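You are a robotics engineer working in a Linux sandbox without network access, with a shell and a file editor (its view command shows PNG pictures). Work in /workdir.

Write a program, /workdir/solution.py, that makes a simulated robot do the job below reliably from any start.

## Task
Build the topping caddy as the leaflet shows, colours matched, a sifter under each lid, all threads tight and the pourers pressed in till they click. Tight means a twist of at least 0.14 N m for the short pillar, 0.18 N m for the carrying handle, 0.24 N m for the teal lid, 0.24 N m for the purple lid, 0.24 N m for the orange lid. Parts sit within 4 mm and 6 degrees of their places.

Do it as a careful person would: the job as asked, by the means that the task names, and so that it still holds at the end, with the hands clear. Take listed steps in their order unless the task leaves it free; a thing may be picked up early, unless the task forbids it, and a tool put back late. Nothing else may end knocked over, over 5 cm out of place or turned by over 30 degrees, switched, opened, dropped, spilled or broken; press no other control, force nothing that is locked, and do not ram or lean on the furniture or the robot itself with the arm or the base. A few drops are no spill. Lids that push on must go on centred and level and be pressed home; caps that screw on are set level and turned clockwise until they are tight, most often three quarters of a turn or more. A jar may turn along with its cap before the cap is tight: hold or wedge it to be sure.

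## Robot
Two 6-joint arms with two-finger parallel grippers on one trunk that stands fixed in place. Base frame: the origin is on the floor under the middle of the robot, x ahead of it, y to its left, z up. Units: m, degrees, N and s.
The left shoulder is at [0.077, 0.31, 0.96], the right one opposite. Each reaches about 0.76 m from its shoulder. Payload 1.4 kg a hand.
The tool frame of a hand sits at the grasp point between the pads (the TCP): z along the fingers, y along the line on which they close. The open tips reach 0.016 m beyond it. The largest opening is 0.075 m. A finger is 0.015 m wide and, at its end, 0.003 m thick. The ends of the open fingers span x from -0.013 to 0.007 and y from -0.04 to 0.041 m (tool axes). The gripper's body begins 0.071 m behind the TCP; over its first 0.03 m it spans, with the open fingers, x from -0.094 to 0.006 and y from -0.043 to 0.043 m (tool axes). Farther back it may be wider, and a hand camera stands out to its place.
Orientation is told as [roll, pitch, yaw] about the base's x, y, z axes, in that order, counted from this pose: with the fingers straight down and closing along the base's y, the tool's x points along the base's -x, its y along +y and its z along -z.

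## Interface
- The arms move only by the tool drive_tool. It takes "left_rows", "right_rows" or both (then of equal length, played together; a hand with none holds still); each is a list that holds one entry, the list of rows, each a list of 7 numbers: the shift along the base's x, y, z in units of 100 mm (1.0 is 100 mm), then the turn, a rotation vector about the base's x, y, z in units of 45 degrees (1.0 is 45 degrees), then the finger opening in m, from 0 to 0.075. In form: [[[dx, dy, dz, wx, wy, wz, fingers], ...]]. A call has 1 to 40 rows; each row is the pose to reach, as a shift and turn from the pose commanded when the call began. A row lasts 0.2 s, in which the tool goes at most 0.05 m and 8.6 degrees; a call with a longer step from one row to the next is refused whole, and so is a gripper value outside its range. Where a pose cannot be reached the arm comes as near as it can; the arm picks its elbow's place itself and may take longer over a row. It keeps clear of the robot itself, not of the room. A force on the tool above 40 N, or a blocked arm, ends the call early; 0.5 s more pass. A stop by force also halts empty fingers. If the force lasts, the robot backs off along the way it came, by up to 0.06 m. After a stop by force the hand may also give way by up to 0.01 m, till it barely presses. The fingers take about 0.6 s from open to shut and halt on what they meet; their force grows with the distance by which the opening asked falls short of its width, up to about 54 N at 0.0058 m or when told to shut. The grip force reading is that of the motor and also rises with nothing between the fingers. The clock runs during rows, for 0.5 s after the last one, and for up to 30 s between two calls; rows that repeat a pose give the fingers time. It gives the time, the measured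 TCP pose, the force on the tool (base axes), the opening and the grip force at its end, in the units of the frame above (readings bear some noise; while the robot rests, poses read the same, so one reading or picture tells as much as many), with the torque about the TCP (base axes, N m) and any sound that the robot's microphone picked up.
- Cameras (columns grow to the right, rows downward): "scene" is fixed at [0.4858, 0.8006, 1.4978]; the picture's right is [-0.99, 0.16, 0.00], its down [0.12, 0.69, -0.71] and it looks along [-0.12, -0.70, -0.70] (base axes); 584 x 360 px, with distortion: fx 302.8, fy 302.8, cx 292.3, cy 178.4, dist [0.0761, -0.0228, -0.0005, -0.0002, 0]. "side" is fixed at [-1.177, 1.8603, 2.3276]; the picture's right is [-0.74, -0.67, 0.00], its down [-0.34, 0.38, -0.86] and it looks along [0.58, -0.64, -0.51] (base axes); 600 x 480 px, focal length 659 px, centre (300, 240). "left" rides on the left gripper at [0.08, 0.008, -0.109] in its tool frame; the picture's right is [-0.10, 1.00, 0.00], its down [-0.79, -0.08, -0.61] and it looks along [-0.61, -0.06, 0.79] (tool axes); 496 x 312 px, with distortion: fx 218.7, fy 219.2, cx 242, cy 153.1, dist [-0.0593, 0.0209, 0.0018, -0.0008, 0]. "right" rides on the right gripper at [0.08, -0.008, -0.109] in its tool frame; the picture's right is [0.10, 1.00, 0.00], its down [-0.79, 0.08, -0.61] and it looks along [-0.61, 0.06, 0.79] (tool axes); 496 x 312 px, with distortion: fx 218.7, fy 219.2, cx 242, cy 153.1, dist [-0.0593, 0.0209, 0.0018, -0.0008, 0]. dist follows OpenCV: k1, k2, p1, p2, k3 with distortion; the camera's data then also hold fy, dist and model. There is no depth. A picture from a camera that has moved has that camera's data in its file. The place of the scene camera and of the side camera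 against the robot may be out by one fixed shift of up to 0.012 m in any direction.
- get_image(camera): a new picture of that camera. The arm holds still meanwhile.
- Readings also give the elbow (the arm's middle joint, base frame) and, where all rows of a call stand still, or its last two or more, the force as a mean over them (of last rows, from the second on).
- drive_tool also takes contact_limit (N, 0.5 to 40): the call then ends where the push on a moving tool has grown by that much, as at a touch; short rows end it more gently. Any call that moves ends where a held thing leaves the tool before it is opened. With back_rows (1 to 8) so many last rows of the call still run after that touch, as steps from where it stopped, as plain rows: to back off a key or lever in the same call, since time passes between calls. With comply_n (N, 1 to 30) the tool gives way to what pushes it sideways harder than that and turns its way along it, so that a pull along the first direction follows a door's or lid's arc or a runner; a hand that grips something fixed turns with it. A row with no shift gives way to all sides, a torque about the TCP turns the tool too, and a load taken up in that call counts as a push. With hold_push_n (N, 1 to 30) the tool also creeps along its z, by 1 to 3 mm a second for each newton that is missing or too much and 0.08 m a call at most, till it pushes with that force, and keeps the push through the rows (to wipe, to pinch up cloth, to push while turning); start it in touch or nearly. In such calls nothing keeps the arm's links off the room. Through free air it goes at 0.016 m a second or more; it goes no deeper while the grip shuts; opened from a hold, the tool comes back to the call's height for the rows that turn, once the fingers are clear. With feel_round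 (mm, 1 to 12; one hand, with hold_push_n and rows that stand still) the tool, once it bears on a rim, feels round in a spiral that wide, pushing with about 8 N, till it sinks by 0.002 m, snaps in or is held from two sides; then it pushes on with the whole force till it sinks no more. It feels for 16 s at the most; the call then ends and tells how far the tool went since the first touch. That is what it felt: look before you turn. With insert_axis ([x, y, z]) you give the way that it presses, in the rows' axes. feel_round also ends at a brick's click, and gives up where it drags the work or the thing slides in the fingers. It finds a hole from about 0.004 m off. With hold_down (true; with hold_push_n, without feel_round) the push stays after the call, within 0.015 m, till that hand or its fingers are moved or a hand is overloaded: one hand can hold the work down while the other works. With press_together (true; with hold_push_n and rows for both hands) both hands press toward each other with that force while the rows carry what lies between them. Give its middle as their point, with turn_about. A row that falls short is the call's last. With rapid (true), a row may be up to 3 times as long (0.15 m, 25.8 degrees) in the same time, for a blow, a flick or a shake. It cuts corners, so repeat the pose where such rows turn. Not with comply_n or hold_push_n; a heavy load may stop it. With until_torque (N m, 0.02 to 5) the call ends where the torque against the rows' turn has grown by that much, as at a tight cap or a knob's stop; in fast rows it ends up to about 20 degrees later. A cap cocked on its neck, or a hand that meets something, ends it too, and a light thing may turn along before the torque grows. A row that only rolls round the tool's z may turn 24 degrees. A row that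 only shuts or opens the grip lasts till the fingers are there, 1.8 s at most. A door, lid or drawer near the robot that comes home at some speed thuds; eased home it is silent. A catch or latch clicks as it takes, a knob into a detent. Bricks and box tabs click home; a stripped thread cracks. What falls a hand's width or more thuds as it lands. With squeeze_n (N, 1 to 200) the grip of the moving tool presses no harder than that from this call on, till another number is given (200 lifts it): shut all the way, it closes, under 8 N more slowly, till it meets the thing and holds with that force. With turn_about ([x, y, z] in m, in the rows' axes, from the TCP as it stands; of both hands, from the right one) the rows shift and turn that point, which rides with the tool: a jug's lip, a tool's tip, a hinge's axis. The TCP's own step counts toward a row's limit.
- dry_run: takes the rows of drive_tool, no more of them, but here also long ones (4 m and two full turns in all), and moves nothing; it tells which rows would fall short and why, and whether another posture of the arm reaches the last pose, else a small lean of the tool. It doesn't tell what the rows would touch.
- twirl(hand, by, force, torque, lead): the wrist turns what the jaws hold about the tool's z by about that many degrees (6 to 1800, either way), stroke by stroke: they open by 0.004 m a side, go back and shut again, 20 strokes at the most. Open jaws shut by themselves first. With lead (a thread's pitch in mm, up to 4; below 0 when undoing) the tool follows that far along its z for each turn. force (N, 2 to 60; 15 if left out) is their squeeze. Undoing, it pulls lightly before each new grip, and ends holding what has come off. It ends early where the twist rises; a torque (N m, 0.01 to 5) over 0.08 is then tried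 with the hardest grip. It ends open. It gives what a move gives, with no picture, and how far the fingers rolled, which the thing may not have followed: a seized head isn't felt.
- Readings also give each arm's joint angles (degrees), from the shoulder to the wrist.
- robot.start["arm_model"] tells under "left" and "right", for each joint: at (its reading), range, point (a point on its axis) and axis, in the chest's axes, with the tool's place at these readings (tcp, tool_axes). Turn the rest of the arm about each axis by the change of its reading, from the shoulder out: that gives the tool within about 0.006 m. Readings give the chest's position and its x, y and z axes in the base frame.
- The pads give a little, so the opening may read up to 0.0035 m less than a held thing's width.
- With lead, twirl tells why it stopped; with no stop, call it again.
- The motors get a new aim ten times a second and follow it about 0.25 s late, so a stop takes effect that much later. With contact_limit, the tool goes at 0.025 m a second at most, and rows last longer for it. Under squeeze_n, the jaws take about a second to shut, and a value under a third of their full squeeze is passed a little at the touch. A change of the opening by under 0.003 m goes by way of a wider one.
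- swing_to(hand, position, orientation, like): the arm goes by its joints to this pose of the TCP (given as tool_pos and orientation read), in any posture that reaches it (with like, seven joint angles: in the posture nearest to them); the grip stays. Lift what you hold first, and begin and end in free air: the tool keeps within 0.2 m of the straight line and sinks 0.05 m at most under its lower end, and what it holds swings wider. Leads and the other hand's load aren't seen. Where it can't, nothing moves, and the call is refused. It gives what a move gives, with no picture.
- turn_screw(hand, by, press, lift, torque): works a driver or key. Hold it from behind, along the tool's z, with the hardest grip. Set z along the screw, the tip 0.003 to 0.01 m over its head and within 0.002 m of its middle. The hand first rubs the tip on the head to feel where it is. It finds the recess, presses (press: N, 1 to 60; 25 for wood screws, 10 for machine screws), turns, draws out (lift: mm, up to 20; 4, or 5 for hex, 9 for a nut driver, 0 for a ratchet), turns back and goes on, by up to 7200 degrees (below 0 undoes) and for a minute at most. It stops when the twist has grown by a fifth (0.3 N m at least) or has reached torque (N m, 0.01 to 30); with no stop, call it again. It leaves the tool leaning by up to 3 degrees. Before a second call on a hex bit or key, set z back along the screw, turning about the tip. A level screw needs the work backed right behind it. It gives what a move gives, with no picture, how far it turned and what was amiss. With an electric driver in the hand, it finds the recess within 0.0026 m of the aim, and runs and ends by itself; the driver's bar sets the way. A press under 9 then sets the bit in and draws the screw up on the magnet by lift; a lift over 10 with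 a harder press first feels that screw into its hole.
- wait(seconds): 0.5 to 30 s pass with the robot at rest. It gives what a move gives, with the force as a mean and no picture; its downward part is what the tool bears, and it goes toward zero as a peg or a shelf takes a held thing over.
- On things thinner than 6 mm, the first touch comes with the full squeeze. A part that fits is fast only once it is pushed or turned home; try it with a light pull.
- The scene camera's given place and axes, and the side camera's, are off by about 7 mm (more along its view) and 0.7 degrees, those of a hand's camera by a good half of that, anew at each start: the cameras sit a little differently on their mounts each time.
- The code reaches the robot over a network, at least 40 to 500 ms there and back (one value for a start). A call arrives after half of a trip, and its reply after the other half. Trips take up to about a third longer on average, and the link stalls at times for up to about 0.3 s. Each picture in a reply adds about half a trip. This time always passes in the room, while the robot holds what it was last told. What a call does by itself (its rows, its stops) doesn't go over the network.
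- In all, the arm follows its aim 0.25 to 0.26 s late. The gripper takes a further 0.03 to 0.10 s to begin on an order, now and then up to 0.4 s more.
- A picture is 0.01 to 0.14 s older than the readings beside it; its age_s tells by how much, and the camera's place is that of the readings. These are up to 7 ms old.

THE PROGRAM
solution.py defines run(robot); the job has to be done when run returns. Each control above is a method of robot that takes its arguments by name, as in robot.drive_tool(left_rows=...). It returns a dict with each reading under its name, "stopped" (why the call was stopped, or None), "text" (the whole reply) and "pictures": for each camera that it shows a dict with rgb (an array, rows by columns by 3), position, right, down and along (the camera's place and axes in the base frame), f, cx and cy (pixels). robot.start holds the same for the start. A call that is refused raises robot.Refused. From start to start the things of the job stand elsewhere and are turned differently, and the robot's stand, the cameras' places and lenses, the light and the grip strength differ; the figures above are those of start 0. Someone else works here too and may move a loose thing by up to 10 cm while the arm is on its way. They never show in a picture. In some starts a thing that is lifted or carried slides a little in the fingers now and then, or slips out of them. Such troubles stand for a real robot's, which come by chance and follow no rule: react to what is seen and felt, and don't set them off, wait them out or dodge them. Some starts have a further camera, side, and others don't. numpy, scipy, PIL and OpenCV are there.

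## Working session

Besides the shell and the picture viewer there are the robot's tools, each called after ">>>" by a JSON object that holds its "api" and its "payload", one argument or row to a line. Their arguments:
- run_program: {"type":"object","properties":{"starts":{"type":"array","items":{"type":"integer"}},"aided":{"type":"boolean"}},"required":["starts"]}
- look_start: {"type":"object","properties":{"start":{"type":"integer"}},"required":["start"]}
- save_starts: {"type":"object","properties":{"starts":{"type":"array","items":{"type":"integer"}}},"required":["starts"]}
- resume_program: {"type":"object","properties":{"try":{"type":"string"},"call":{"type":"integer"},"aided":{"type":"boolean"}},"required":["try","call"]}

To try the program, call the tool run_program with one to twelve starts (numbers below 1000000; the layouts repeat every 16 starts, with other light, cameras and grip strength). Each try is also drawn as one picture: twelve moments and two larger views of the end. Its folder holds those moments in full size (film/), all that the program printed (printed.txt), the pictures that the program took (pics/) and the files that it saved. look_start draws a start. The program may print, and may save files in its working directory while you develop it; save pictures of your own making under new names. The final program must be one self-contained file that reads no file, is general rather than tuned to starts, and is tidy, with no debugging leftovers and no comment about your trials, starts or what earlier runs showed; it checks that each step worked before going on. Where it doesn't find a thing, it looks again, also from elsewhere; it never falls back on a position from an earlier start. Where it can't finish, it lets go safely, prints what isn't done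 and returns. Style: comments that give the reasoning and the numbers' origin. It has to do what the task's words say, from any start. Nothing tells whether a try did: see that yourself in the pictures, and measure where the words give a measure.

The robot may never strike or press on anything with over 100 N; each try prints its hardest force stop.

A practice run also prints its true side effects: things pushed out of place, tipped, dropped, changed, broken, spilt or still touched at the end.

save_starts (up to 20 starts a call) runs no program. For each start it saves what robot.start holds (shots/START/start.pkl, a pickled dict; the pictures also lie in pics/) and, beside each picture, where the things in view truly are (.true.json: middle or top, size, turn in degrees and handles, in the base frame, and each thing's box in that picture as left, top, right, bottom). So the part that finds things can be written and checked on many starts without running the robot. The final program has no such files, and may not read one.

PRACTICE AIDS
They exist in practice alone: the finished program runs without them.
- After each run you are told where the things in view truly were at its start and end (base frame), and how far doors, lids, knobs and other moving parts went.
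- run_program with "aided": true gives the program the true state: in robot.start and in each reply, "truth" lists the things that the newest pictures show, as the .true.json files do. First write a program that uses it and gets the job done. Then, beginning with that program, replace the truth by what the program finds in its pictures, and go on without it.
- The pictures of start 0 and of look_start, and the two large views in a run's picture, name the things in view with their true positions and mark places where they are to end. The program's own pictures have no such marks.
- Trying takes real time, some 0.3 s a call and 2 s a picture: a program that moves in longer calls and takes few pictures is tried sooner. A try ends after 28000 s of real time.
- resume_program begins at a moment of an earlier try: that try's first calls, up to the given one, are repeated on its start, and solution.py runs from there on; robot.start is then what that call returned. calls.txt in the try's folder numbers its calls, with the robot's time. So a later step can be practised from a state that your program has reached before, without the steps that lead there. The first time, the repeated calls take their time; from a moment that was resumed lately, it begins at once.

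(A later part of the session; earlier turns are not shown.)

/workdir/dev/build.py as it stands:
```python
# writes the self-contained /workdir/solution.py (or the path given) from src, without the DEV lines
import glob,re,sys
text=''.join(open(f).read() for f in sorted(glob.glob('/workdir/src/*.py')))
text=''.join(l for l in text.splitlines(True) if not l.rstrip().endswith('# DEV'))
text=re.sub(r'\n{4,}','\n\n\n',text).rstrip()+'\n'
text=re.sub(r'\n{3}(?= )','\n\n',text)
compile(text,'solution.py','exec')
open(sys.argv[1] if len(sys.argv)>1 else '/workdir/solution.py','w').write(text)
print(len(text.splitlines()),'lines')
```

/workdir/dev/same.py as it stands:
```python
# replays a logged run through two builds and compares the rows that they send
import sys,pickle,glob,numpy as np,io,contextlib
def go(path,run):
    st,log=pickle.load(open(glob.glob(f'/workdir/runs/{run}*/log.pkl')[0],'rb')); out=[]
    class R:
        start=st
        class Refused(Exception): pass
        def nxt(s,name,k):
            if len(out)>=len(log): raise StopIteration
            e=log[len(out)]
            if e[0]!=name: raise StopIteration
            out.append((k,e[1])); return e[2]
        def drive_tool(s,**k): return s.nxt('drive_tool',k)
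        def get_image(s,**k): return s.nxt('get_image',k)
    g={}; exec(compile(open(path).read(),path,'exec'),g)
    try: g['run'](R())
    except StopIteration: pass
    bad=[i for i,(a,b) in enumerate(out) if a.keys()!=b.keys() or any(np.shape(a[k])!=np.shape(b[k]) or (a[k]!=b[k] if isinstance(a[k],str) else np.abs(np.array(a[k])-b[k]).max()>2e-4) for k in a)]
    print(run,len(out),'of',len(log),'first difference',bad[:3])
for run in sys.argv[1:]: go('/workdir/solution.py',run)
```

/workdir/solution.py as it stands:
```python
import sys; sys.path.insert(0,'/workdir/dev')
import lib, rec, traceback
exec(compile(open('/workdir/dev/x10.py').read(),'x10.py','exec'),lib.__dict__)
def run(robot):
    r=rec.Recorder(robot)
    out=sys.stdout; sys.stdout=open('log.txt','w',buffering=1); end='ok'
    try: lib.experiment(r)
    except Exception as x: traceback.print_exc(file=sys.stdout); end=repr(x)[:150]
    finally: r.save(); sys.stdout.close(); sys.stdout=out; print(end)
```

```bash
cd /workdir; cut -c1-200 runs/051_start127/log.txt | head -90
```

```text
unknown []
707_right {'base': None, 'plate': True, 'yellow cruet': True, 'red cruet': True, 'green cruet': True, 'orange shaker': True, 'purple shaker': True, 'teal shaker': True, 'handle': True, 'teal lid': Tru
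710_left {'plate': True, 'yellow cruet': True, 'red cruet': True, 'orange shaker': True, 'handle': True, 'teal lid': True, 'yellow pourer': None, 'red pourer': None, 'pillar': None}
lean 30.766680691397756 offset [-0.314  1.757 52.37 ] width 0.0483
20 orange shaker
[8]    lowered closed shaker -11.3 [ -0.5   0.4 -11.3] err [ -1  2 -12]t11 F [0.3, -0.3, 2.5]
[14]    guess orange shaker 89/97 tilt 10 [ 0.36  -0.081  0.837]
[14]    guess orange shaker 90/98 tilt 10 [ 0.362 -0.072  0.811]
[14]    guess orange shaker 93/98 tilt 10 [ 0.368 -0.08   0.837]
[14]    guess orange shaker 78/84 tilt 11 [ 0.365 -0.072  0.811]
[14]    guess orange shaker 79/83 tilt 12 [ 0.367 -0.07   0.811]
[14]    guess orange shaker 79/83 tilt 13 [ 0.369 -0.068  0.811]
[14]    guess orange shaker 79/85 tilt 12 [ 0.368 -0.065  0.811]
[14]    guess orange shaker 76/84 tilt 10 [ 0.367 -0.062  0.811]
[14]    guess orange shaker 65/86 tilt 4 [ 0.364 -0.061  0.811]
[14]    guess orange shaker 67/86 tilt 4 [ 0.361 -0.061  0.811]
[14]    guess orange shaker 64/86 tilt 8 [ 0.357 -0.066  0.811]
[14]    guess orange shaker 88/96 tilt 10 [ 0.357 -0.069  0.811]
[14]    guess orange shaker 92/98 tilt 10 [ 0.354 -0.078  0.837]
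[14]    guess orange shaker 92/97 tilt 10 [ 0.359 -0.071  0.811]
recovered 11.619157949645022 [362 -65 803] 93.0 11
[15] score orange shaker 1.00
[15] plan orange shaker right h 86 lean 30 head 38 tilt 12
[17]    see r base 13/14 s 1.0 [ 0.6  1.4 -0.2  0.  -0.1  0.2]
[17]    see r orange shaker 94/101 s 3.2 [-0.  -2.2 -2.3 -1.   0.1  0.3]
[28]    see r base 19/40 s 1.6 [ 1.1  1.3  0.3  0.  -0.1  0.4]
[28]    SLID orange shaker 0.67 0.80 [ -0.3  -0.8 -16.9  -0.6  -0.1   0.6]
[28]    see r orange shaker 112/140 s 2.1 [ -0.3  -0.8 -16.9  -0.6  -0.1   0.6]
    doubt 1.44 at -141
[37]    lowered closed shaker -0.9 [-0.1  0.6 -0.9] err [0 0 5]t0 F [-0.4, -1.0, 1.1]
## checkpoint orange_shaker_in call 37 t=1503.0
[41]    see r base 14/14 s 0.9 [ 0.9  0.7 -0.5 -0.  -0.   0.3]
[41]    see r orange shaker 88/97 s 1.9 [-2.2 -0.3  0.2 -0.1  0.3 -0.1]
done [359 -61 796] 95.0 0 [422   7 757] -99.0 0
[41] score orange shaker 1.00
[41] plan orange shaker left h 86 lean 30 head -51 tilt 0
[44]    see l orange shaker 88/96 s 1.8 [-0.   0.4 -0.5 -0.1  0.7 -0. ]
[54]    meeting 1.00 [0.33  0.08  0.915] 90 220
[57]    see r orange shaker 84/101 s 1.4 [ 0.  -0.5 -0.1 -0.7  0.4 -0.6]
[61]    stroke -53 -0.13 [2.7, -1.7, 3.1] STOP ? [327  86 958] 96.0 0
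     twist 0.36 -55.0 ? [330  86 958] 95.0 1 
     twist 0.47 -56.6 ? [333  86 958] 94.0 1 
     twist 0.54 -58.1 ? [334  86 958] 94.0 1 
[70]    see r orange shaker 88/98 s 1.6 [-0.1 -0.7  0.  -1.   0.2 -0.4]
[73]    see l orange shaker 96/130 s 1.2 [-0.4  1.2 -0.4  0.5  0.  -0.1]
    doubt 0.96 at 128
[84]    lowered closed shaker 0.0 [1.4 1.4 0. ] err [0 0 6]t0 F [-0.4, 1.4, 0.5]
## checkpoint orange_shaker_in call 84 t=1588.4
[88]    see l orange shaker 89/98 s 1.9 [-0.6  0.  -0.2  0.4  0.9 -0. ]
done [360 -63 796] 101.0 0 [422   7 757] -99.0 0
```

```bash
cd /workdir/dev; python3 build.py; awk 'length>120' ../solution.py | wc -l; grep -c "DEV" ../solution.py; timeout 120 python3 same.py 048_start113 | tail -2; cp -r ../src ../src_v10; cp ../solution.py /tmp/solution_v10.py; (nice -n 19 timeout 1800 python3 mock.py 0.06 1 2 3 4 5 6 7 8 9 10 11 12 > /tmp/mock10.txt 2>&1 &)
```

```text
2636 lines
0
0
the caddy is built
048_start113 799 of 799 first difference []
```

>>> {"api": "run_program", "payload": {
  "starts": [133,134,135,136,137,138,139,140,141,142,143,144]
}}

```text
start 133: the program ran to its end; ended at 1676 s after 802 calls; force stops 0; side effects: none; picture: runs/052_start133/film.png
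truly, at the start (base frame, m): caddy base middle [0.552, 0.107, 0.757], turned -94.0 degrees; guard plate middle [0.593, 0.452, 0.751], turned -83.0 degrees; green cruet middle [0.61, -0.173, 0.807], turned -95.0 degrees; red cruet middle [0.675, -0.268, 0.807], turned -104.0 degrees; yellow cruet middle [0.637, -0.089, 0.807], turned -102.0 degrees; teal shaker middle [0.446, 0.388, 0.784], turned -85.0 degrees; sifter insert middle [0.465, 0.282, 0.749], turned -90.0 degrees; purple shaker middle [0.441, 0.506, 0.784], turned -57.0 degrees; sifter insert middle [0.404, 0.317, 0.749], turned -91.0 degrees; orange shaker middle [0.398, 0.214, 0.784], turned -86.0 degrees; sifter insert middle [0.351, 0.468, 0.749], turned -32.0 degrees; short pillar middle [0.475, -0.064, 0.768], turned -82.0 degrees; carrying handle middle [0.535, -0.27, 0.813], turned -90.0 degrees; green pourer middle [0.535, -0.21, 0.776], turned -90.0 degrees; red pourer middle [0.535, -0.09, 0.776], turned -90.0 degrees; yellow pourer middle [0.535, -0.15, 0.776], turned -90.0 degrees
truly, at the end (base frame, m): caddy base middle [0.422, 0.015, 0.757], turned -103.0 degrees; guard plate middle [0.423, 0.015, 0.801], turned -103.0 degrees; green cruet middle [0.49, 0.081, 0.819], turned -67.0 degrees; red cruet middle [0.472, 0.004, 0.819], turned 27.0 degrees; yellow cruet middle [0.457, -0.072, 0.819], turned -92.0 degrees; teal shaker middle [0.388, 0.103, 0.796], turned 4.0 degrees; sifter insert middle [0.373, 0.025, 0.841], turned 29.0 degrees; purple shaker middle [0.373, 0.026, 0.796], turned 61.0 degrees; sifter insert middle [0.353, -0.049, 0.841], turned -133.0 degrees; orange shaker middle [0.354, -0.049, 0.796], turned -39.0 degrees; sifter insert middle [0.389, 0.103, 0.841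], turned -37.0 degrees; short pillar middle [0.422, 0.015, 0.793], turned -66.0 degrees; carrying handle middle [0.422, 0.015, 0.879], turned -42.0 degrees; green pourer middle [0.49, 0.081, 0.903], turned -59.0 degrees; red pourer middle [0.472, 0.004, 0.903], turned -115.0 degrees; yellow pourer middle [0.457, -0.072, 0.903], turned -77.0 degrees
the caddy is built

start 134: the program ran to its end; ended at 1818 s after 812 calls; force stops 0; side effects: none; picture: runs/052_start134/film.png
truly, at the start (base frame, m): caddy base middle [0.509, 0.08, 0.757], turned -94.0 degrees; guard plate middle [0.615, 0.353, 0.751], turned -100.0 degrees; green cruet middle [0.634, -0.236, 0.807], turned -87.0 degrees; red cruet middle [0.604, -0.367, 0.807], turned -145.0 degrees; yellow cruet middle [0.66, -0.137, 0.807], turned -86.0 degrees; teal shaker middle [0.438, 0.367, 0.784], turned -47.0 degrees; sifter insert middle [0.376, 0.258, 0.749], turned -102.0 degrees; purple shaker middle [0.43, 0.476, 0.784], turned -67.0 degrees; sifter insert middle [0.344, 0.335, 0.749], turned -65.0 degrees; orange shaker middle [0.452, 0.271, 0.784], turned -61.0 degrees; sifter insert middle [0.345, 0.464, 0.749], turned -60.0 degrees; short pillar middle [0.421, -0.101, 0.768], turned -58.0 degrees; carrying handle middle [0.535, -0.32, 0.813], turned -90.0 degrees; green pourer middle [0.535, -0.26, 0.776], turned -90.0 degrees; red pourer middle [0.535, -0.14, 0.776], turned -90.0 degrees; yellow pourer middle [0.535, -0.2, 0.776], turned -90.0 degrees
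truly, at the end (base frame, m): caddy base middle [0.425, -0.007, 0.757], turned -102.0 degrees; guard plate middle [0.425, -0.007, 0.801], turned -103.0 degrees; green cruet middle [0.491, 0.057, 0.819], turned -9.0 degrees; red cruet middle [0.475, -0.017, 0.819], turned 24.0 degrees; yellow cruet middle [0.457, -0.094, 0.819], turned -74.0 degrees; teal shaker middle [0.393, 0.081, 0.796], turned 67.0 degrees; sifter insert middle [0.375, 0.005, 0.841], turned -21.0 degrees; purple shaker middle [0.375, 0.005, 0.796], turned 13.0 degrees; sifter insert middle [0.357, -0.07, 0.841], turned -76.0 degrees; orange shaker middle [0.357, -0.07, 0.796], turned -17.0 degrees; sifter insert middle [0.393, 0.081, 0.841], turned -41.0 degrees; carrying handle middle [0.425, -0.007, 0.879], turned -31.0 degrees; green pourer middle [0.491, 0.057, 0.903], turned -55.0 degrees; red pourer middle [0.475, -0.017, 0.903], turned -97.0 degrees; yellow pourer middle [0.457, -0.094, 0.903], turned -74.0 degrees; teal lid middle [0.393, 0.081, 0.842], turned 52.0 degrees
the caddy is built

start 135: the program ran to its end; ended at 1807 s after 897 calls; force stops 0; side effects: none; picture: runs/052_start135/film.png
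truly, at the start (base frame, m): caddy base middle [0.544, 0.068, 0.757], turned -107.0 degrees; guard plate middle [0.624, 0.366, 0.751], turned -88.0 degrees; green cruet middle [0.617, -0.211, 0.807], turned -108.0 degrees; red cruet middle [0.632, -0.334, 0.807], turned -94.0 degrees; yellow cruet middle [0.647, -0.129, 0.807], turned -108.0 degrees; teal shaker middle [0.457, 0.353, 0.784], turned -95.0 degrees; sifter insert middle [0.348, 0.22, 0.749], turned -73.0 degrees; purple shaker middle [0.463, 0.426, 0.784], turned -75.0 degrees; sifter insert middle [0.345, 0.304, 0.749], turned -67.0 degrees; orange shaker middle [0.438, 0.278, 0.784], turned -52.0 degrees; sifter insert middle [0.369, 0.443, 0.749], turned -28.0 degrees; short pillar middle [0.366, -0.156, 0.768], turned -59.0 degrees; carrying handle middle [0.535, -0.32, 0.813], turned -90.0 degrees; green pourer middle [0.535, -0.26, 0.776], turned -90.0 degrees; red pourer middle [0.535, -0.14, 0.776], turned -90.0 degrees; yellow pourer middle [0.535, -0.2, 0.776], turned -90.0 degrees
truly, at the end (base frame, m): caddy base middle [0.432, 0.012, 0.757], turned -102.0 degrees; guard plate middle [0.431, 0.012, 0.801], turned -103.0 degrees; green cruet middle [0.499, 0.077, 0.819], turned -79.0 degrees; red cruet middle [0.481, 0.0, 0.819], turned 65.0 degrees; yellow cruet middle [0.465, -0.076, 0.819], turned -96.0 degrees; teal shaker middle [0.399, 0.099, 0.796], turned 31.0 degrees; sifter insert middle [0.381, 0.022, 0.841], turned -9.0 degrees; purple shaker middle [0.382, 0.022, 0.796], turned 7.0 degrees; sifter insert middle [0.362, -0.052, 0.841], turned 15.0 degrees; orange shaker middle [0.363, -0.053, 0.796], turned 69.0 degrees; sifter insert middle [0.399, 0.1, 0.841], turned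 6.0 degrees; short pillar middle [0.432, 0.012, 0.793], turned 3.0 degrees; carrying handle middle [0.432, 0.012, 0.879], turned -34.0 degrees; green pourer middle [0.499, 0.077, 0.903], turned -54.0 degrees; red pourer middle [0.481, 0.0, 0.903], turned -81.0 degrees; yellow pourer middle [0.465, -0.076, 0.903], turned -73.0 degrees
the base slipped out of the fingers; trying again
the orange shaker slipped out of the fingers; trying again
the caddy is built

start 136: the program ran to its end; ended at 1975 s after 826 calls; force stops 0; side effects: none; picture: runs/052_start136/film.png
truly, at the start (base frame, m): caddy base middle [0.494, 0.07, 0.757], turned -110.0 degrees; guard plate middle [0.578, 0.355, 0.751], turned -87.0 degrees; green cruet middle [0.684, -0.219, 0.807], turned -134.0 degrees; red cruet middle [0.649, -0.297, 0.807], turned -107.0 degrees; yellow cruet middle [0.645, -0.127, 0.807], turned -106.0 degrees; teal shaker middle [0.446, 0.375, 0.784], turned -90.0 degrees; sifter insert middle [0.345, 0.254, 0.749], turned -99.0 degrees; purple shaker middle [0.43, 0.45, 0.784], turned -70.0 degrees; sifter insert middle [0.349, 0.324, 0.749], turned -47.0 degrees; orange shaker middle [0.435, 0.286, 0.784], turned -73.0 degrees; sifter insert middle [0.353, 0.436, 0.749], turned -33.0 degrees; short pillar middle [0.436, -0.101, 0.768], turned -96.0 degrees; carrying handle middle [0.535, -0.32, 0.813], turned -90.0 degrees; green pourer middle [0.535, -0.26, 0.776], turned -90.0 degrees; red pourer middle [0.535, -0.14, 0.776], turned -90.0 degrees; yellow pourer middle [0.535, -0.2, 0.776], turned -90.0 degrees
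truly, at the end (base frame, m): caddy base middle [0.416, -0.031, 0.757], turned -103.0 degrees; guard plate middle [0.416, -0.032, 0.801], turned -103.0 degrees; green cruet middle [0.485, 0.031, 0.819], turned -134.0 degrees; red cruet middle [0.465, -0.043, 0.819], turned 52.0 degrees; yellow cruet middle [0.447, -0.12, 0.819], turned -97.0 degrees; teal shaker middle [0.385, 0.056, 0.796], turned 73.0 degrees; sifter insert middle [0.365, -0.02, 0.841], turned -43.0 degrees; purple shaker middle [0.364, -0.02, 0.796], turned 63.0 degrees; sifter insert middle [0.347, -0.096, 0.841], turned -44.0 degrees; orange shaker middle [0.347, -0.095, 0.796], turned -35.0 degrees; sifter insert middle [0.385, 0.055, 0.841], turned 41.0 degrees; short pillar middle [0.416, -0.031, 0.793], turned -87.0 degrees; carrying handle middle [0.416, -0.031, 0.879], turned -47.0 degrees; green pourer middle [0.485, 0.031, 0.903], turned -56.0 degrees; red pourer middle [0.465, -0.043, 0.903], turned -114.0 degrees; yellow pourer middle [0.447, -0.12, 0.903], turned -77.0 degrees
the purple shaker is not where it was; trying again
the caddy is built

start 137: the program ran to its end; ended at 2058 s after 930 calls; force stops 0; side effects: none; picture: runs/052_start137/film.png
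truly, at the start (base frame, m): caddy base middle [0.543, 0.012, 0.757], turned -87.0 degrees; guard plate middle [0.625, 0.279, 0.751], turned -85.0 degrees; green cruet middle [0.608, -0.256, 0.807], turned -98.0 degrees; red cruet middle [0.605, -0.368, 0.807], turned -107.0 degrees; yellow cruet middle [0.665, -0.17, 0.807], turned -136.0 degrees; teal shaker middle [0.48, 0.309, 0.784], turned -88.0 degrees; sifter insert middle [0.336, 0.092, 0.749], turned -85.0 degrees; purple shaker middle [0.461, 0.379, 0.784], turned -85.0 degrees; sifter insert middle [0.345, 0.192, 0.749], turned -54.0 degrees; orange shaker middle [0.438, 0.225, 0.784], turned -58.0 degrees; sifter insert middle [0.375, 0.352, 0.749], turned -57.0 degrees; short pillar middle [0.41, -0.104, 0.768], turned -72.0 degrees; carrying handle middle [0.535, -0.37, 0.813], turned -90.0 degrees; green pourer middle [0.535, -0.31, 0.776], turned -90.0 degrees; red pourer middle [0.535, -0.19, 0.776], turned -90.0 degrees; yellow pourer middle [0.535, -0.25, 0.776], turned -90.0 degrees
truly, at the end (base frame, m): caddy base middle [0.435, -0.032, 0.757], turned -107.0 degrees; guard plate middle [0.434, -0.031, 0.801], turned -107.0 degrees; green cruet middle [0.507, 0.026, 0.819], turned -19.0 degrees; red cruet middle [0.483, -0.048, 0.819], turned 73.0 degrees; yellow cruet middle [0.46, -0.122, 0.819], turned -124.0 degrees; teal shaker middle [0.409, 0.058, 0.796], turned 10.0 degrees; sifter insert middle [0.385, -0.016, 0.841], turned -29.0 degrees; purple shaker middle [0.386, -0.017, 0.796], turned -29.0 degrees; sifter insert middle [0.362, -0.09, 0.841], turned -76.0 degrees; orange shaker middle [0.362, -0.09, 0.796], turned -27.0 degrees; sifter insert middle [0.41, 0.057, 0.841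], turned -41.0 degrees; carrying handle middle [0.435, -0.032, 0.879], turned -50.0 degrees; green pourer middle [0.507, 0.026, 0.903], turned -52.0 degrees; red pourer middle [0.483, -0.048, 0.903], turned -94.0 degrees; yellow pourer middle [0.46, -0.122, 0.903], turned -73.0 degrees; teal lid middle [0.409, 0.058, 0.842], turned -116.0 degrees
the purple lid is not where it was; trying again
no safe way for the right arm; trying again
no safe way for the right arm; trying again
the caddy is built

start 138: the program ran to its end; ended at 1653 s after 842 calls; force stops 0; side effects: none; picture: runs/052_start138/film.png
truly, at the start (base frame, m): caddy base middle [0.534, 0.025, 0.757], turned -102.0 degrees; guard plate middle [0.62, 0.331, 0.751], turned -71.0 degrees; green cruet middle [0.63, -0.276, 0.807], turned -123.0 degrees; red cruet middle [0.725, -0.362, 0.807], turned -109.0 degrees; yellow cruet middle [0.657, -0.159, 0.807], turned -108.0 degrees; teal shaker middle [0.433, 0.305, 0.784], turned -67.0 degrees; sifter insert middle [0.349, 0.191, 0.749], turned -96.0 degrees; purple shaker middle [0.452, 0.439, 0.784], turned -95.0 degrees; sifter insert middle [0.358, 0.266, 0.749], turned -97.0 degrees; orange shaker middle [0.42, 0.2, 0.784], turned -82.0 degrees; sifter insert middle [0.364, 0.419, 0.749], turned -52.0 degrees; short pillar middle [0.363, -0.127, 0.768], turned -76.0 degrees; carrying handle middle [0.535, -0.37, 0.813], turned -90.0 degrees; green pourer middle [0.535, -0.31, 0.776], turned -90.0 degrees; red pourer middle [0.535, -0.19, 0.776], turned -90.0 degrees; yellow pourer middle [0.535, -0.25, 0.776], turned -90.0 degrees
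truly, at the end (base frame, m): caddy base middle [0.433, -0.015, 0.757], turned -103.0 degrees; guard plate middle [0.434, -0.015, 0.801], turned -103.0 degrees; green cruet middle [0.5, 0.049, 0.819], turned -42.0 degrees; red cruet middle [0.482, -0.026, 0.819], turned 19.0 degrees; yellow cruet middle [0.464, -0.103, 0.819], turned -95.0 degrees; teal shaker middle [0.401, 0.073, 0.796], turned 10.0 degrees; sifter insert middle [0.384, -0.003, 0.841], turned 39.0 degrees; purple shaker middle [0.384, -0.003, 0.796], turned 32.0 degrees; sifter insert middle [0.364, -0.078, 0.841], turned -111.0 degrees; orange shaker middle [0.363, -0.078, 0.796], turned -16.0 degrees; sifter insert middle [0.401, 0.073, 0.841], turned -22.0 degrees; short pillar middle [0.433, -0.015, 0.793], turned -8.0 degrees; carrying handle middle [0.433, -0.015, 0.879], turned -31.0 degrees; green pourer middle [0.5, 0.049, 0.903], turned -50.0 degrees; red pourer middle [0.482, -0.026, 0.903], turned -70.0 degrees; yellow pourer middle [0.464, -0.103, 0.903], turned -70.0 degrees
the caddy is built

start 139: the program ran to its end; ended at 1626 s after 805 calls; force stops 0; side effects: none; picture: runs/052_start139/film.png
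truly, at the start (base frame, m): caddy base middle [0.506, 0.072, 0.757], turned -99.0 degrees; guard plate middle [0.586, 0.386, 0.751], turned -81.0 degrees; green cruet middle [0.632, -0.233, 0.807], turned -100.0 degrees; red cruet middle [0.756, -0.21, 0.807], turned -140.0 degrees; yellow cruet middle [0.674, -0.041, 0.807], turned -120.0 degrees; teal shaker middle [0.431, 0.337, 0.784], turned -76.0 degrees; sifter insert middle [0.329, 0.248, 0.749], turned -87.0 degrees; purple shaker middle [0.431, 0.461, 0.784], turned -74.0 degrees; sifter insert middle [0.349, 0.332, 0.749], turned -56.0 degrees; orange shaker middle [0.43, 0.26, 0.784], turned -64.0 degrees; sifter insert middle [0.354, 0.434, 0.749], turned -46.0 degrees; short pillar middle [0.412, -0.1, 0.768], turned -78.0 degrees; carrying handle middle [0.535, -0.32, 0.813], turned -90.0 degrees; green pourer middle [0.535, -0.26, 0.776], turned -90.0 degrees; red pourer middle [0.535, -0.14, 0.776], turned -90.0 degrees; yellow pourer middle [0.535, -0.2, 0.776], turned -90.0 degrees
truly, at the end (base frame, m): caddy base middle [0.425, -0.023, 0.757], turned -108.0 degrees; guard plate middle [0.426, -0.024, 0.801], turned -108.0 degrees; green cruet middle [0.497, 0.035, 0.819], turned -70.0 degrees; red cruet middle [0.473, -0.04, 0.819], turned -33.0 degrees; yellow cruet middle [0.45, -0.114, 0.819], turned -117.0 degrees; teal shaker middle [0.401, 0.067, 0.796], turned 71.0 degrees; sifter insert middle [0.377, -0.007, 0.841], turned 56.0 degrees; purple shaker middle [0.377, -0.007, 0.796], turned 79.0 degrees; sifter insert middle [0.354, -0.083, 0.841], turned -89.0 degrees; orange shaker middle [0.353, -0.083, 0.796], turned -28.0 degrees; sifter insert middle [0.401, 0.067, 0.841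], turned 9.0 degrees; short pillar middle [0.425, -0.023, 0.793], turned -29.0 degrees; carrying handle middle [0.425, -0.023, 0.879], turned -50.0 degrees; green pourer middle [0.497, 0.035, 0.903], turned -57.0 degrees; red pourer middle [0.473, -0.04, 0.903], turned -114.0 degrees; yellow pourer middle [0.45, -0.114, 0.903], turned -76.0 degrees
the caddy is built

start 140: the program ran to its end; ended at 1919 s after 852 calls; force stops 0; side effects: none; picture: runs/052_start140/film.png
truly, at the start (base frame, m): caddy base middle [0.476, 0.074, 0.757], turned -79.0 degrees; guard plate middle [0.575, 0.355, 0.751], turned -88.0 degrees; green cruet middle [0.639, -0.204, 0.807], turned -124.0 degrees; red cruet middle [0.707, -0.306, 0.807], turned -125.0 degrees; yellow cruet middle [0.684, -0.114, 0.807], turned -142.0 degrees; teal shaker middle [0.44, 0.376, 0.784], turned -77.0 degrees; sifter insert middle [0.345, 0.263, 0.749], turned -101.0 degrees; purple shaker middle [0.429, 0.454, 0.784], turned -72.0 degrees; sifter insert middle [0.361, 0.357, 0.749], turned -81.0 degrees; orange shaker middle [0.432, 0.26, 0.784], turned -63.0 degrees; sifter insert middle [0.353, 0.43, 0.749], turned -50.0 degrees; short pillar middle [0.351, -0.155, 0.768], turned -70.0 degrees; carrying handle middle [0.535, -0.32, 0.813], turned -90.0 degrees; green pourer middle [0.535, -0.26, 0.776], turned -90.0 degrees; red pourer middle [0.535, -0.14, 0.776], turned -90.0 degrees; yellow pourer middle [0.535, -0.2, 0.776], turned -90.0 degrees
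truly, at the end (base frame, m): caddy base middle [0.444, 0.041, 0.757], turned -103.0 degrees; guard plate middle [0.444, 0.04, 0.801], turned -103.0 degrees; green cruet middle [0.512, 0.104, 0.819], turned -127.0 degrees; red cruet middle [0.494, 0.028, 0.819], turned 10.0 degrees; yellow cruet middle [0.476, -0.048, 0.819], turned -128.0 degrees; teal shaker middle [0.412, 0.129, 0.796], turned 101.0 degrees; sifter insert middle [0.394, 0.052, 0.841], turned 40.0 degrees; purple shaker middle [0.394, 0.051, 0.796], turned 85.0 degrees; sifter insert middle [0.374, -0.024, 0.841], turned -87.0 degrees; orange shaker middle [0.374, -0.024, 0.796], turned -6.0 degrees; sifter insert middle [0.412, 0.129, 0.841], turned 30.0 degrees; short pillar middle [0.444, 0.041, 0.793], turned -62.0 degrees; carrying handle middle [0.444, 0.041, 0.879], turned -26.0 degrees; green pourer middle [0.512, 0.104, 0.903], turned -53.0 degrees; red pourer middle [0.494, 0.028, 0.903], turned -4.0 degrees; yellow pourer middle [0.476, -0.048, 0.903], turned -71.0 degrees
the orange lid is not where it was; trying again
the caddy is built

start 141: the program ran to its end; ended at 1962 s after 825 calls; force stops 0; side effects: none; picture: runs/052_start141/film.png
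truly, at the start (base frame, m): caddy base middle [0.522, 0.073, 0.757], turned -84.0 degrees; guard plate middle [0.575, 0.357, 0.751], turned -89.0 degrees; green cruet middle [0.69, -0.212, 0.807], turned -95.0 degrees; red cruet middle [0.679, -0.318, 0.807], turned -129.0 degrees; yellow cruet middle [0.668, -0.071, 0.807], turned -85.0 degrees; teal shaker middle [0.436, 0.371, 0.784], turned -82.0 degrees; sifter insert middle [0.339, 0.211, 0.749], turned -92.0 degrees; purple shaker middle [0.444, 0.486, 0.784], turned -83.0 degrees; sifter insert middle [0.336, 0.357, 0.749], turned -71.0 degrees; orange shaker middle [0.427, 0.298, 0.784], turned -69.0 degrees; sifter insert middle [0.366, 0.468, 0.749], turned -44.0 degrees; short pillar middle [0.363, -0.129, 0.768], turned -54.0 degrees; carrying handle middle [0.535, -0.32, 0.813], turned -90.0 degrees; green pourer middle [0.535, -0.26, 0.776], turned -90.0 degrees; red pourer middle [0.535, -0.14, 0.776], turned -90.0 degrees; yellow pourer middle [0.535, -0.2, 0.776], turned -90.0 degrees
truly, at the end (base frame, m): caddy base middle [0.439, 0.061, 0.757], turned -95.0 degrees; guard plate middle [0.439, 0.061, 0.801], turned -95.0 degrees; green cruet middle [0.496, 0.133, 0.819], turned -57.0 degrees; red cruet middle [0.489, 0.055, 0.819], turned 17.0 degrees; yellow cruet middle [0.482, -0.023, 0.819], turned -73.0 degrees; teal shaker middle [0.396, 0.145, 0.796], turned 35.0 degrees; purple shaker middle [0.388, 0.066, 0.796], turned 23.0 degrees; sifter insert middle [0.379, -0.011, 0.841], turned -79.0 degrees; orange shaker middle [0.379, -0.011, 0.796], turned -18.0 degrees; sifter insert middle [0.396, 0.145, 0.841], turned 11.0 degrees; short pillar middle [0.439, 0.061, 0.793],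 turned -30.0 degrees; carrying handle middle [0.439, 0.061, 0.879], turned -6.0 degrees; green pourer middle [0.496, 0.133, 0.903], turned -50.0 degrees; red pourer middle [0.489, 0.055, 0.903], turned 28.0 degrees; yellow pourer middle [0.482, -0.023, 0.903], turned -69.0 degrees; teal lid middle [0.396, 0.145, 0.842], turned 23.0 degrees
the caddy is built

start 142: the program ran to its end; ended at 1615 s after 790 calls; force stops 0; side effects: none; picture: runs/052_start142/film.png
truly, at the start (base frame, m): caddy base middle [0.484, 0.078, 0.757], turned -80.0 degrees; guard plate middle [0.57, 0.345, 0.751], turned -90.0 degrees; green cruet middle [0.7, -0.227, 0.807], turned -130.0 degrees; red cruet middle [0.619, -0.297, 0.807], turned -117.0 degrees; yellow cruet middle [0.644, -0.091, 0.807], turned -102.0 degrees; teal shaker middle [0.439, 0.338, 0.784], turned -98.0 degrees; sifter insert middle [0.336, 0.253, 0.749], turned -86.0 degrees; purple shaker middle [0.43, 0.446, 0.784], turned -70.0 degrees; sifter insert middle [0.354, 0.356, 0.749], turned -74.0 degrees; orange shaker middle [0.43, 0.26, 0.784], turned -64.0 degrees; sifter insert middle [0.347, 0.438, 0.749], turned -48.0 degrees; short pillar middle [0.334, -0.128, 0.768], turned -65.0 degrees; carrying handle middle [0.535, -0.32, 0.813], turned -90.0 degrees; green pourer middle [0.535, -0.26, 0.776], turned -90.0 degrees; red pourer middle [0.535, -0.14, 0.776], turned -90.0 degrees; yellow pourer middle [0.535, -0.2, 0.776], turned -90.0 degrees
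truly, at the end (base frame, m): caddy base middle [0.431, -0.004, 0.757], turned -107.0 degrees; guard plate middle [0.431, -0.004, 0.801], turned -107.0 degrees; green cruet middle [0.504, 0.054, 0.819], turned -111.0 degrees; red cruet middle [0.481, -0.02, 0.819], turned 51.0 degrees; yellow cruet middle [0.456, -0.095, 0.819], turned -94.0 degrees; teal shaker middle [0.405, 0.086, 0.796], turned 8.0 degrees; sifter insert middle [0.382, 0.011, 0.841], turned 43.0 degrees; purple shaker middle [0.382, 0.011, 0.796], turned 57.0 degrees; sifter insert middle [0.357, -0.062, 0.841], turned -92.0 degrees; orange shaker middle [0.357, -0.063, 0.796], turned -13.0 degrees; sifter insert middle [0.405, 0.087, 0.841], turned -61.0 degrees; short pillar middle [0.431, -0.004, 0.793], turned -57.0 degrees; carrying handle middle [0.431, -0.004, 0.879], turned -38.0 degrees; green pourer middle [0.504, 0.054, 0.903], turned -10.0 degrees; red pourer middle [0.481, -0.02, 0.903], turned -172.0 degrees; yellow pourer middle [0.456, -0.095, 0.903], turned -74.0 degrees
the caddy is built

start 143: the program ran to its end; ended at 1802 s after 811 calls; force stops 0; side effects: none; picture: runs/052_start143/film.png
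truly, at the start (base frame, m): caddy base middle [0.52, 0.058, 0.757], turned -84.0 degrees; guard plate middle [0.592, 0.387, 0.751], turned -95.0 degrees; green cruet middle [0.752, -0.077, 0.807], turned -111.0 degrees; red cruet middle [0.628, -0.32, 0.807], turned -118.0 degrees; yellow cruet middle [0.615, -0.148, 0.807], turned -113.0 degrees; teal shaker middle [0.432, 0.341, 0.784], turned -64.0 degrees; sifter insert middle [0.351, 0.169, 0.749], turned -102.0 degrees; purple shaker middle [0.443, 0.437, 0.784], turned -58.0 degrees; sifter insert middle [0.349, 0.325, 0.749], turned -82.0 degrees; orange shaker middle [0.432, 0.261, 0.784], turned -56.0 degrees; sifter insert middle [0.35, 0.482, 0.749], turned -37.0 degrees; short pillar middle [0.356, -0.161, 0.768], turned -81.0 degrees; carrying handle middle [0.535, -0.32, 0.813], turned -90.0 degrees; green pourer middle [0.535, -0.26, 0.776], turned -90.0 degrees; red pourer middle [0.535, -0.14, 0.776], turned -90.0 degrees; yellow pourer middle [0.535, -0.2, 0.776], turned -90.0 degrees
truly, at the end (base frame, m): caddy base middle [0.429, 0.005, 0.757], turned -99.0 degrees; guard plate middle [0.43, 0.005, 0.801], turned -99.0 degrees; green cruet middle [0.491, 0.073, 0.819], turned -127.0 degrees; red cruet middle [0.479, -0.002, 0.819], turned 44.0 degrees; yellow cruet middle [0.467, -0.081, 0.819], turned -101.0 degrees; teal shaker middle [0.391, 0.09, 0.796], turned 59.0 degrees; sifter insert middle [0.379, 0.013, 0.841], turned 5.0 degrees; purple shaker middle [0.379, 0.013, 0.796], turned 96.0 degrees; sifter insert middle [0.365, -0.063, 0.841], turned -106.0 degrees; orange shaker middle [0.365, -0.064, 0.796], turned -29.0 degrees; sifter insert middle [0.392, 0.09, 0.841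], turned 13.0 degrees; short pillar middle [0.429, 0.005, 0.793], turned -22.0 degrees; carrying handle middle [0.429, 0.005, 0.879], turned -32.0 degrees; green pourer middle [0.491, 0.073, 0.903], turned -54.0 degrees; red pourer middle [0.479, -0.002, 0.903], turned -73.0 degrees; yellow pourer middle [0.467, -0.081, 0.903], turned -74.0 degrees
the sifter 1 is not where it was; trying again
the caddy is built

start 144: the program ran to its end; ended at 1675 s after 823 calls; force stops 0; side effects: none; picture: runs/052_start144/film.png
truly, at the start (base frame, m): caddy base middle [0.478, 0.062, 0.757], turned -89.0 degrees; guard plate middle [0.589, 0.401, 0.751], turned -92.0 degrees; green cruet middle [0.737, -0.113, 0.807], turned -141.0 degrees; red cruet middle [0.732, -0.255, 0.807], turned -139.0 degrees; yellow cruet middle [0.621, -0.153, 0.807], turned -144.0 degrees; teal shaker middle [0.45, 0.37, 0.784], turned -66.0 degrees; sifter insert middle [0.342, 0.268, 0.749], turned -85.0 degrees; purple shaker middle [0.449, 0.497, 0.784], turned -83.0 degrees; sifter insert middle [0.349, 0.351, 0.749], turned -70.0 degrees; orange shaker middle [0.423, 0.251, 0.784], turned -62.0 degrees; sifter insert middle [0.371, 0.483, 0.749], turned -46.0 degrees; short pillar middle [0.449, -0.102, 0.768], turned -113.0 degrees; carrying handle middle [0.535, -0.32, 0.813], turned -90.0 degrees; green pourer middle [0.535, -0.26, 0.776], turned -90.0 degrees; red pourer middle [0.535, -0.14, 0.776], turned -90.0 degrees; yellow pourer middle [0.535, -0.2, 0.776], turned -90.0 degrees
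truly, at the end (base frame, m): caddy base middle [0.433, -0.002, 0.757], turned -108.0 degrees; guard plate middle [0.434, -0.002, 0.801], turned -107.0 degrees; green cruet middle [0.506, 0.055, 0.819], turned -157.0 degrees; red cruet middle [0.483, -0.017, 0.819], turned -31.0 degrees; yellow cruet middle [0.461, -0.092, 0.819], turned -131.0 degrees; teal shaker middle [0.409, 0.088, 0.796], turned -10.0 degrees; sifter insert middle [0.409, 0.089, 0.841], turned -50.0 degrees; purple shaker middle [0.385, 0.013, 0.796], turned 37.0 degrees; sifter insert middle [0.385, 0.014, 0.841], turned -15.0 degrees; orange shaker middle [0.361, -0.061, 0.796], turned 2.0 degrees; sifter insert middle [0.361, -0.061, 0.841], turned -88.0 degrees; short pillar middle [0.433, -0.002, 0.793], turned -109.0 degrees; carrying handle middle [0.433, -0.002, 0.879], turned -41.0 degrees; green pourer middle [0.506, 0.055, 0.903], turned -11.0 degrees; red pourer middle [0.483, -0.017, 0.903], turned -81.0 degrees; yellow pourer middle [0.461, -0.092, 0.903], turned -73.0 degrees
the caddy is built
```

```bash
cd /workdir; cmp solution.py runs/052_start133/solution.py && echo same; grep -nE "open\(|pickle|truth|DEV|/workdir" solution.py | head; sed -n 1,40p solution.py; grep -cE "Traceback" /tmp/mock10.txt; grep -E "giving up|caddy is built|Error|LIMIT" /tmp/mock10.txt | grep -oE "giving up.*|the caddy is built|[A-Za-z]*Error.*|LIMIT.*" | cut -c1-140; python3 - <<'E'
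import cv2, numpy as np, glob
ims=[]
for s in range(133,145):
    f=sorted(glob.glob(f'runs/052_start{s}/film/*.png'))[-1]
    im=cv2.imread(f); h,w=im.shape[:2]
    if s==133: print(f,im.shape)
    im=im[int(h*.30):int(h*.80),int(w*.27):int(w*.62)]
    im=cv2.resize(im,(400,360),interpolation=cv2.INTER_CUBIC); cv2.putText(im,str(s),(5,22),0,0.7,(0,0,255),2); ims.append(im)
cv2.imwrite('v/ends052.png',np.vstack([np.hstack(ims[i:i+4]) for i in (0,4,8)]))
E
```

```text
same
2347:    def reopen(self, part):
2507:        self.reopen(lid)
2522:            self.reopen(part)
2527:            self.reopen(part)
"""Builds the topping caddy with two soft arms and their hand cameras.

The arms' readings are off by more than the parts' play, so everything is done by sight: outline models of the
parts are fitted to the hand cameras' pictures, and one filter keeps both the parts' poses and the arms' errors.
Each step of the leaflet is planned from that belief, done gently, and checked by sight, feel or ear. After a
slip or a jam, or when a part has been moved, the bench is looked over again and the step is taken up anew.

Lengths are in metres and angles in radians unless they are said to be otherwise. Poses are 4 x 4 matrices.
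"""
from collections import Counter, namedtuple
from contextlib import suppress
from itertools import product

import cv2
import numpy as np
from scipy.sparse.csgraph import dijkstra
from scipy.spatial import ConvexHull

MM = 0.001
DEG = np.pi / 180
TABLE = 0.74                                # height of the bench top
LEANING, LYING = 8 * DEG, 45 * DEG          # tilts from which a part counts as such
X, Y, Z = np.eye(3)
FINGERS_DOWN = np.diag([-1.0, 1.0, -1.0])   # tool axes at orientation [0, 0, 0]


# ------------------------------------------------------------------ geometry

def length(v):
    return float(np.linalg.norm(v))


def unit(v):
    return v / (np.linalg.norm(v, axis=-1, keepdims=True) + 1e-12)


def skew(v):
    return np.array([[0, -v[2], v[1]], [v[2], 0, -v[0]], [-v[1], v[0], 0]])


0
the caddy is built
the caddy is built
the caddy is built
the caddy is built
the caddy is built
the caddy is built
the caddy is built
the caddy is built
the caddy is built
the caddy is built
the caddy is built
the caddy is built
runs/052_start133/film/11_1676s.png (400, 640, 3)
```

View /workdir/v/ends052.png

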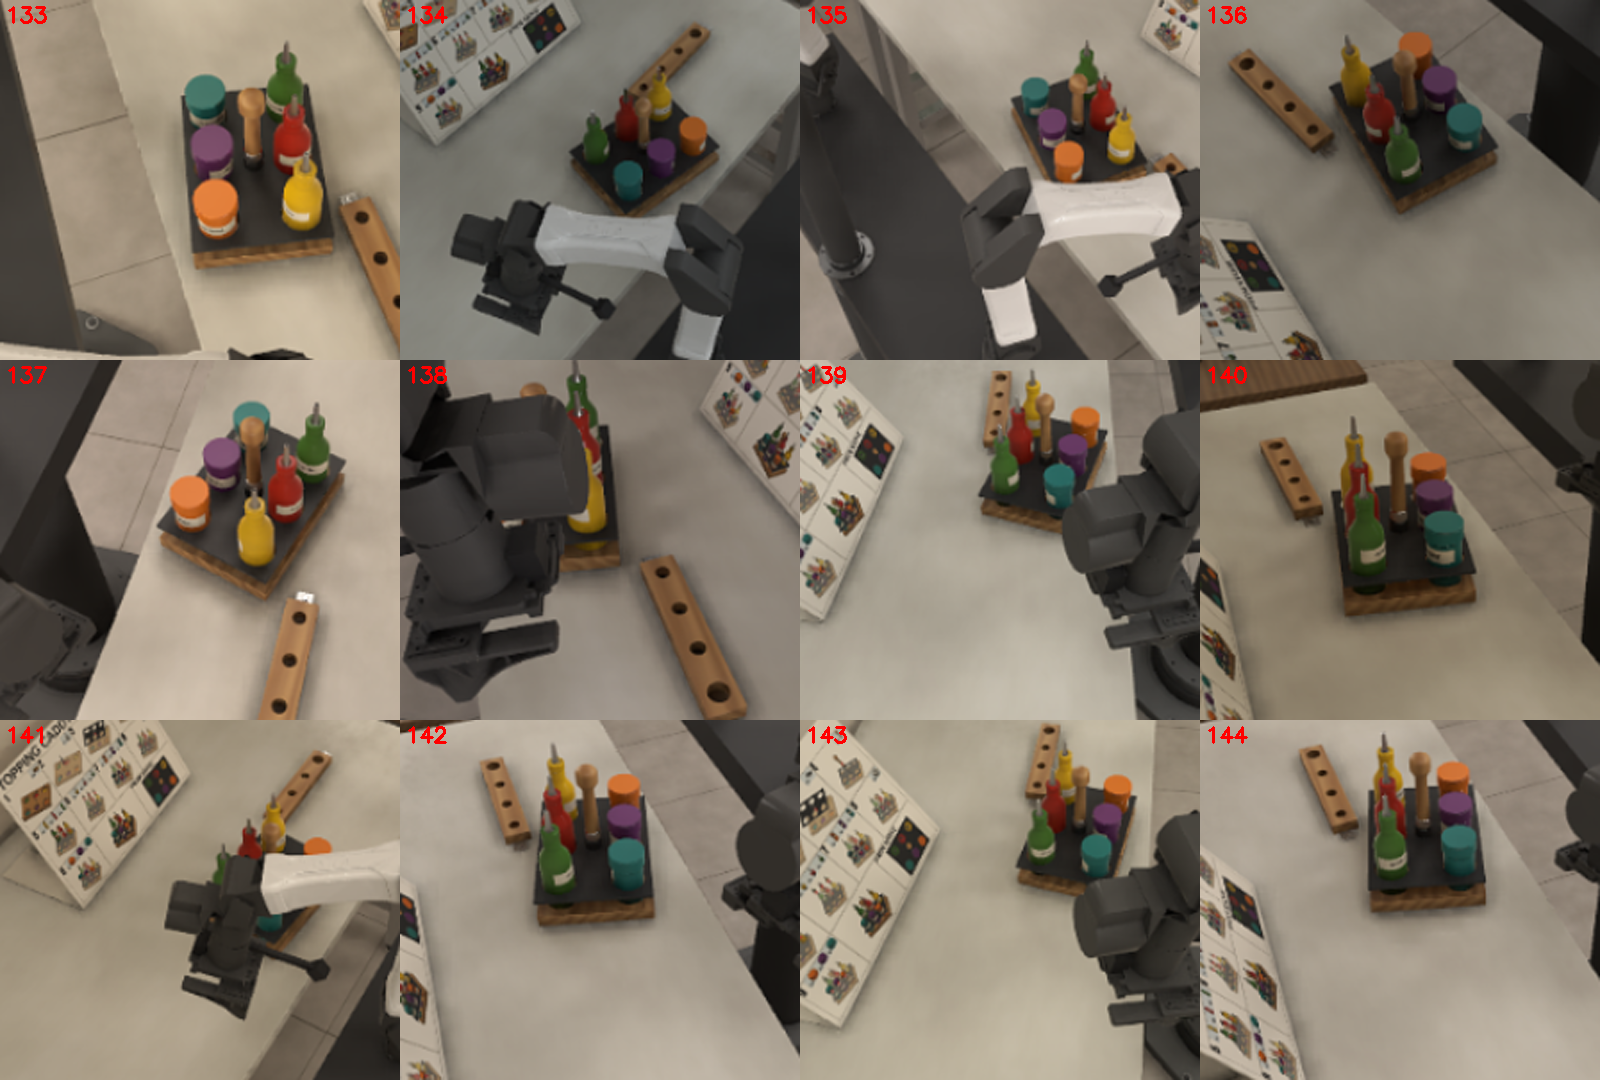

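```bash
cd /workdir; python3 - <<'E'
import cv2, numpy as np, glob, os
ims=[]
def add(f,rot):
    im=cv2.imread(f)
    if rot: im=cv2.rotate(im,cv2.ROTATE_180)
    im=cv2.resize(im,(496,312)); cv2.putText(im,f.split('/')[1][4:]+' '+os.path.basename(f),(5,20),0,0.55,(0,0,255),2); ims.append(im)
for s in (138,141):
    fs=sorted(glob.glob(f'runs/052_start{s}/pics/*.png'))
    for f in fs[-3:]: add(f,True)
fs=sorted(glob.glob('runs/052_start141/pics/*.png'))
print([os.path.basename(f)[:-4] for f in fs[-40:]])
for f in fs[-31:-19:2]: add(f,True)
cv2.imwrite('v/ends052b.png',np.vstack([np.hstack(ims[i:i+3]) for i in (0,3,6,9)]))
E
```

```text
['475_left', '482_left', '495_left', '497_left', '503_left', '505_right', '515_left', '517_left', '524_left', '526_right', '535_left', '537_left', '544_left', '551_left', '554_right', '560_right', '610_right', '613_left', '630_right', '645_right', '648_left', '663_left', '666_right', '672_right', '708_right', '710_right', '723_left', '740_left', '743_right', '759_right', '761_left', '764_right', '771_right', '834_right', '837_left', '851_right', '866_right', '869_left', '884_left', '886_right']
```

View /workdir/v/ends052b.png

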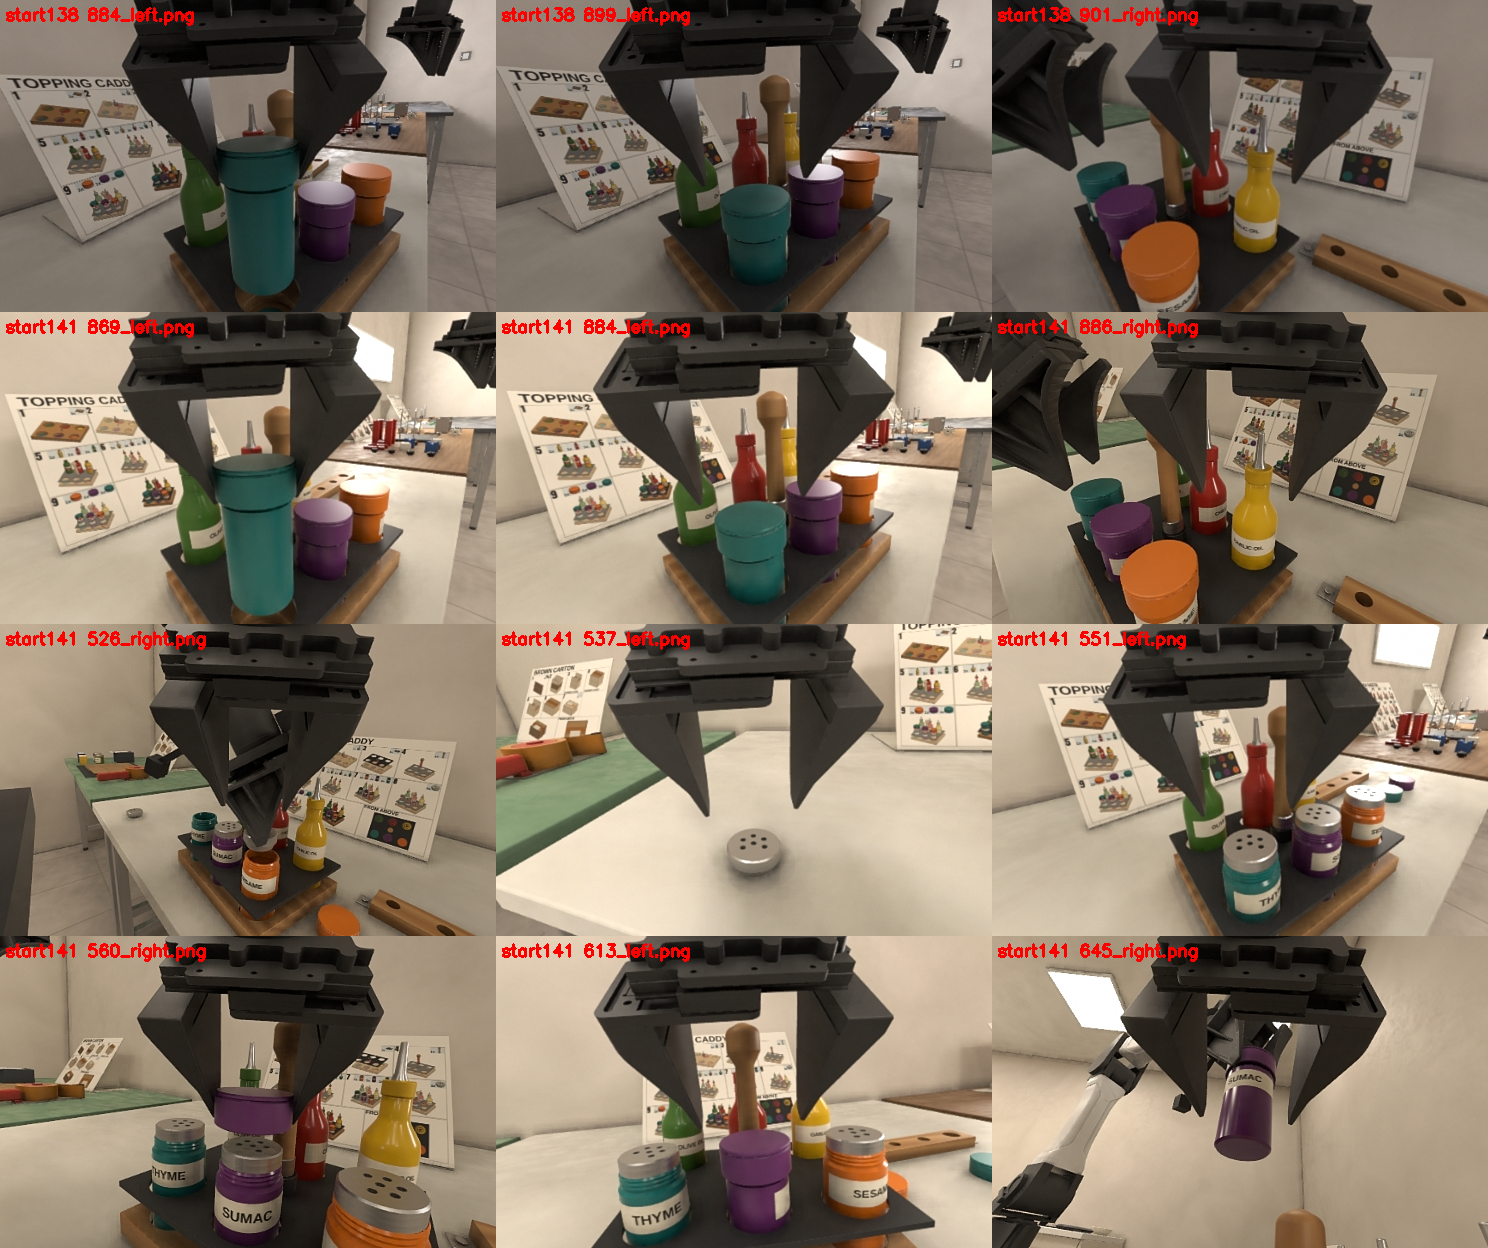

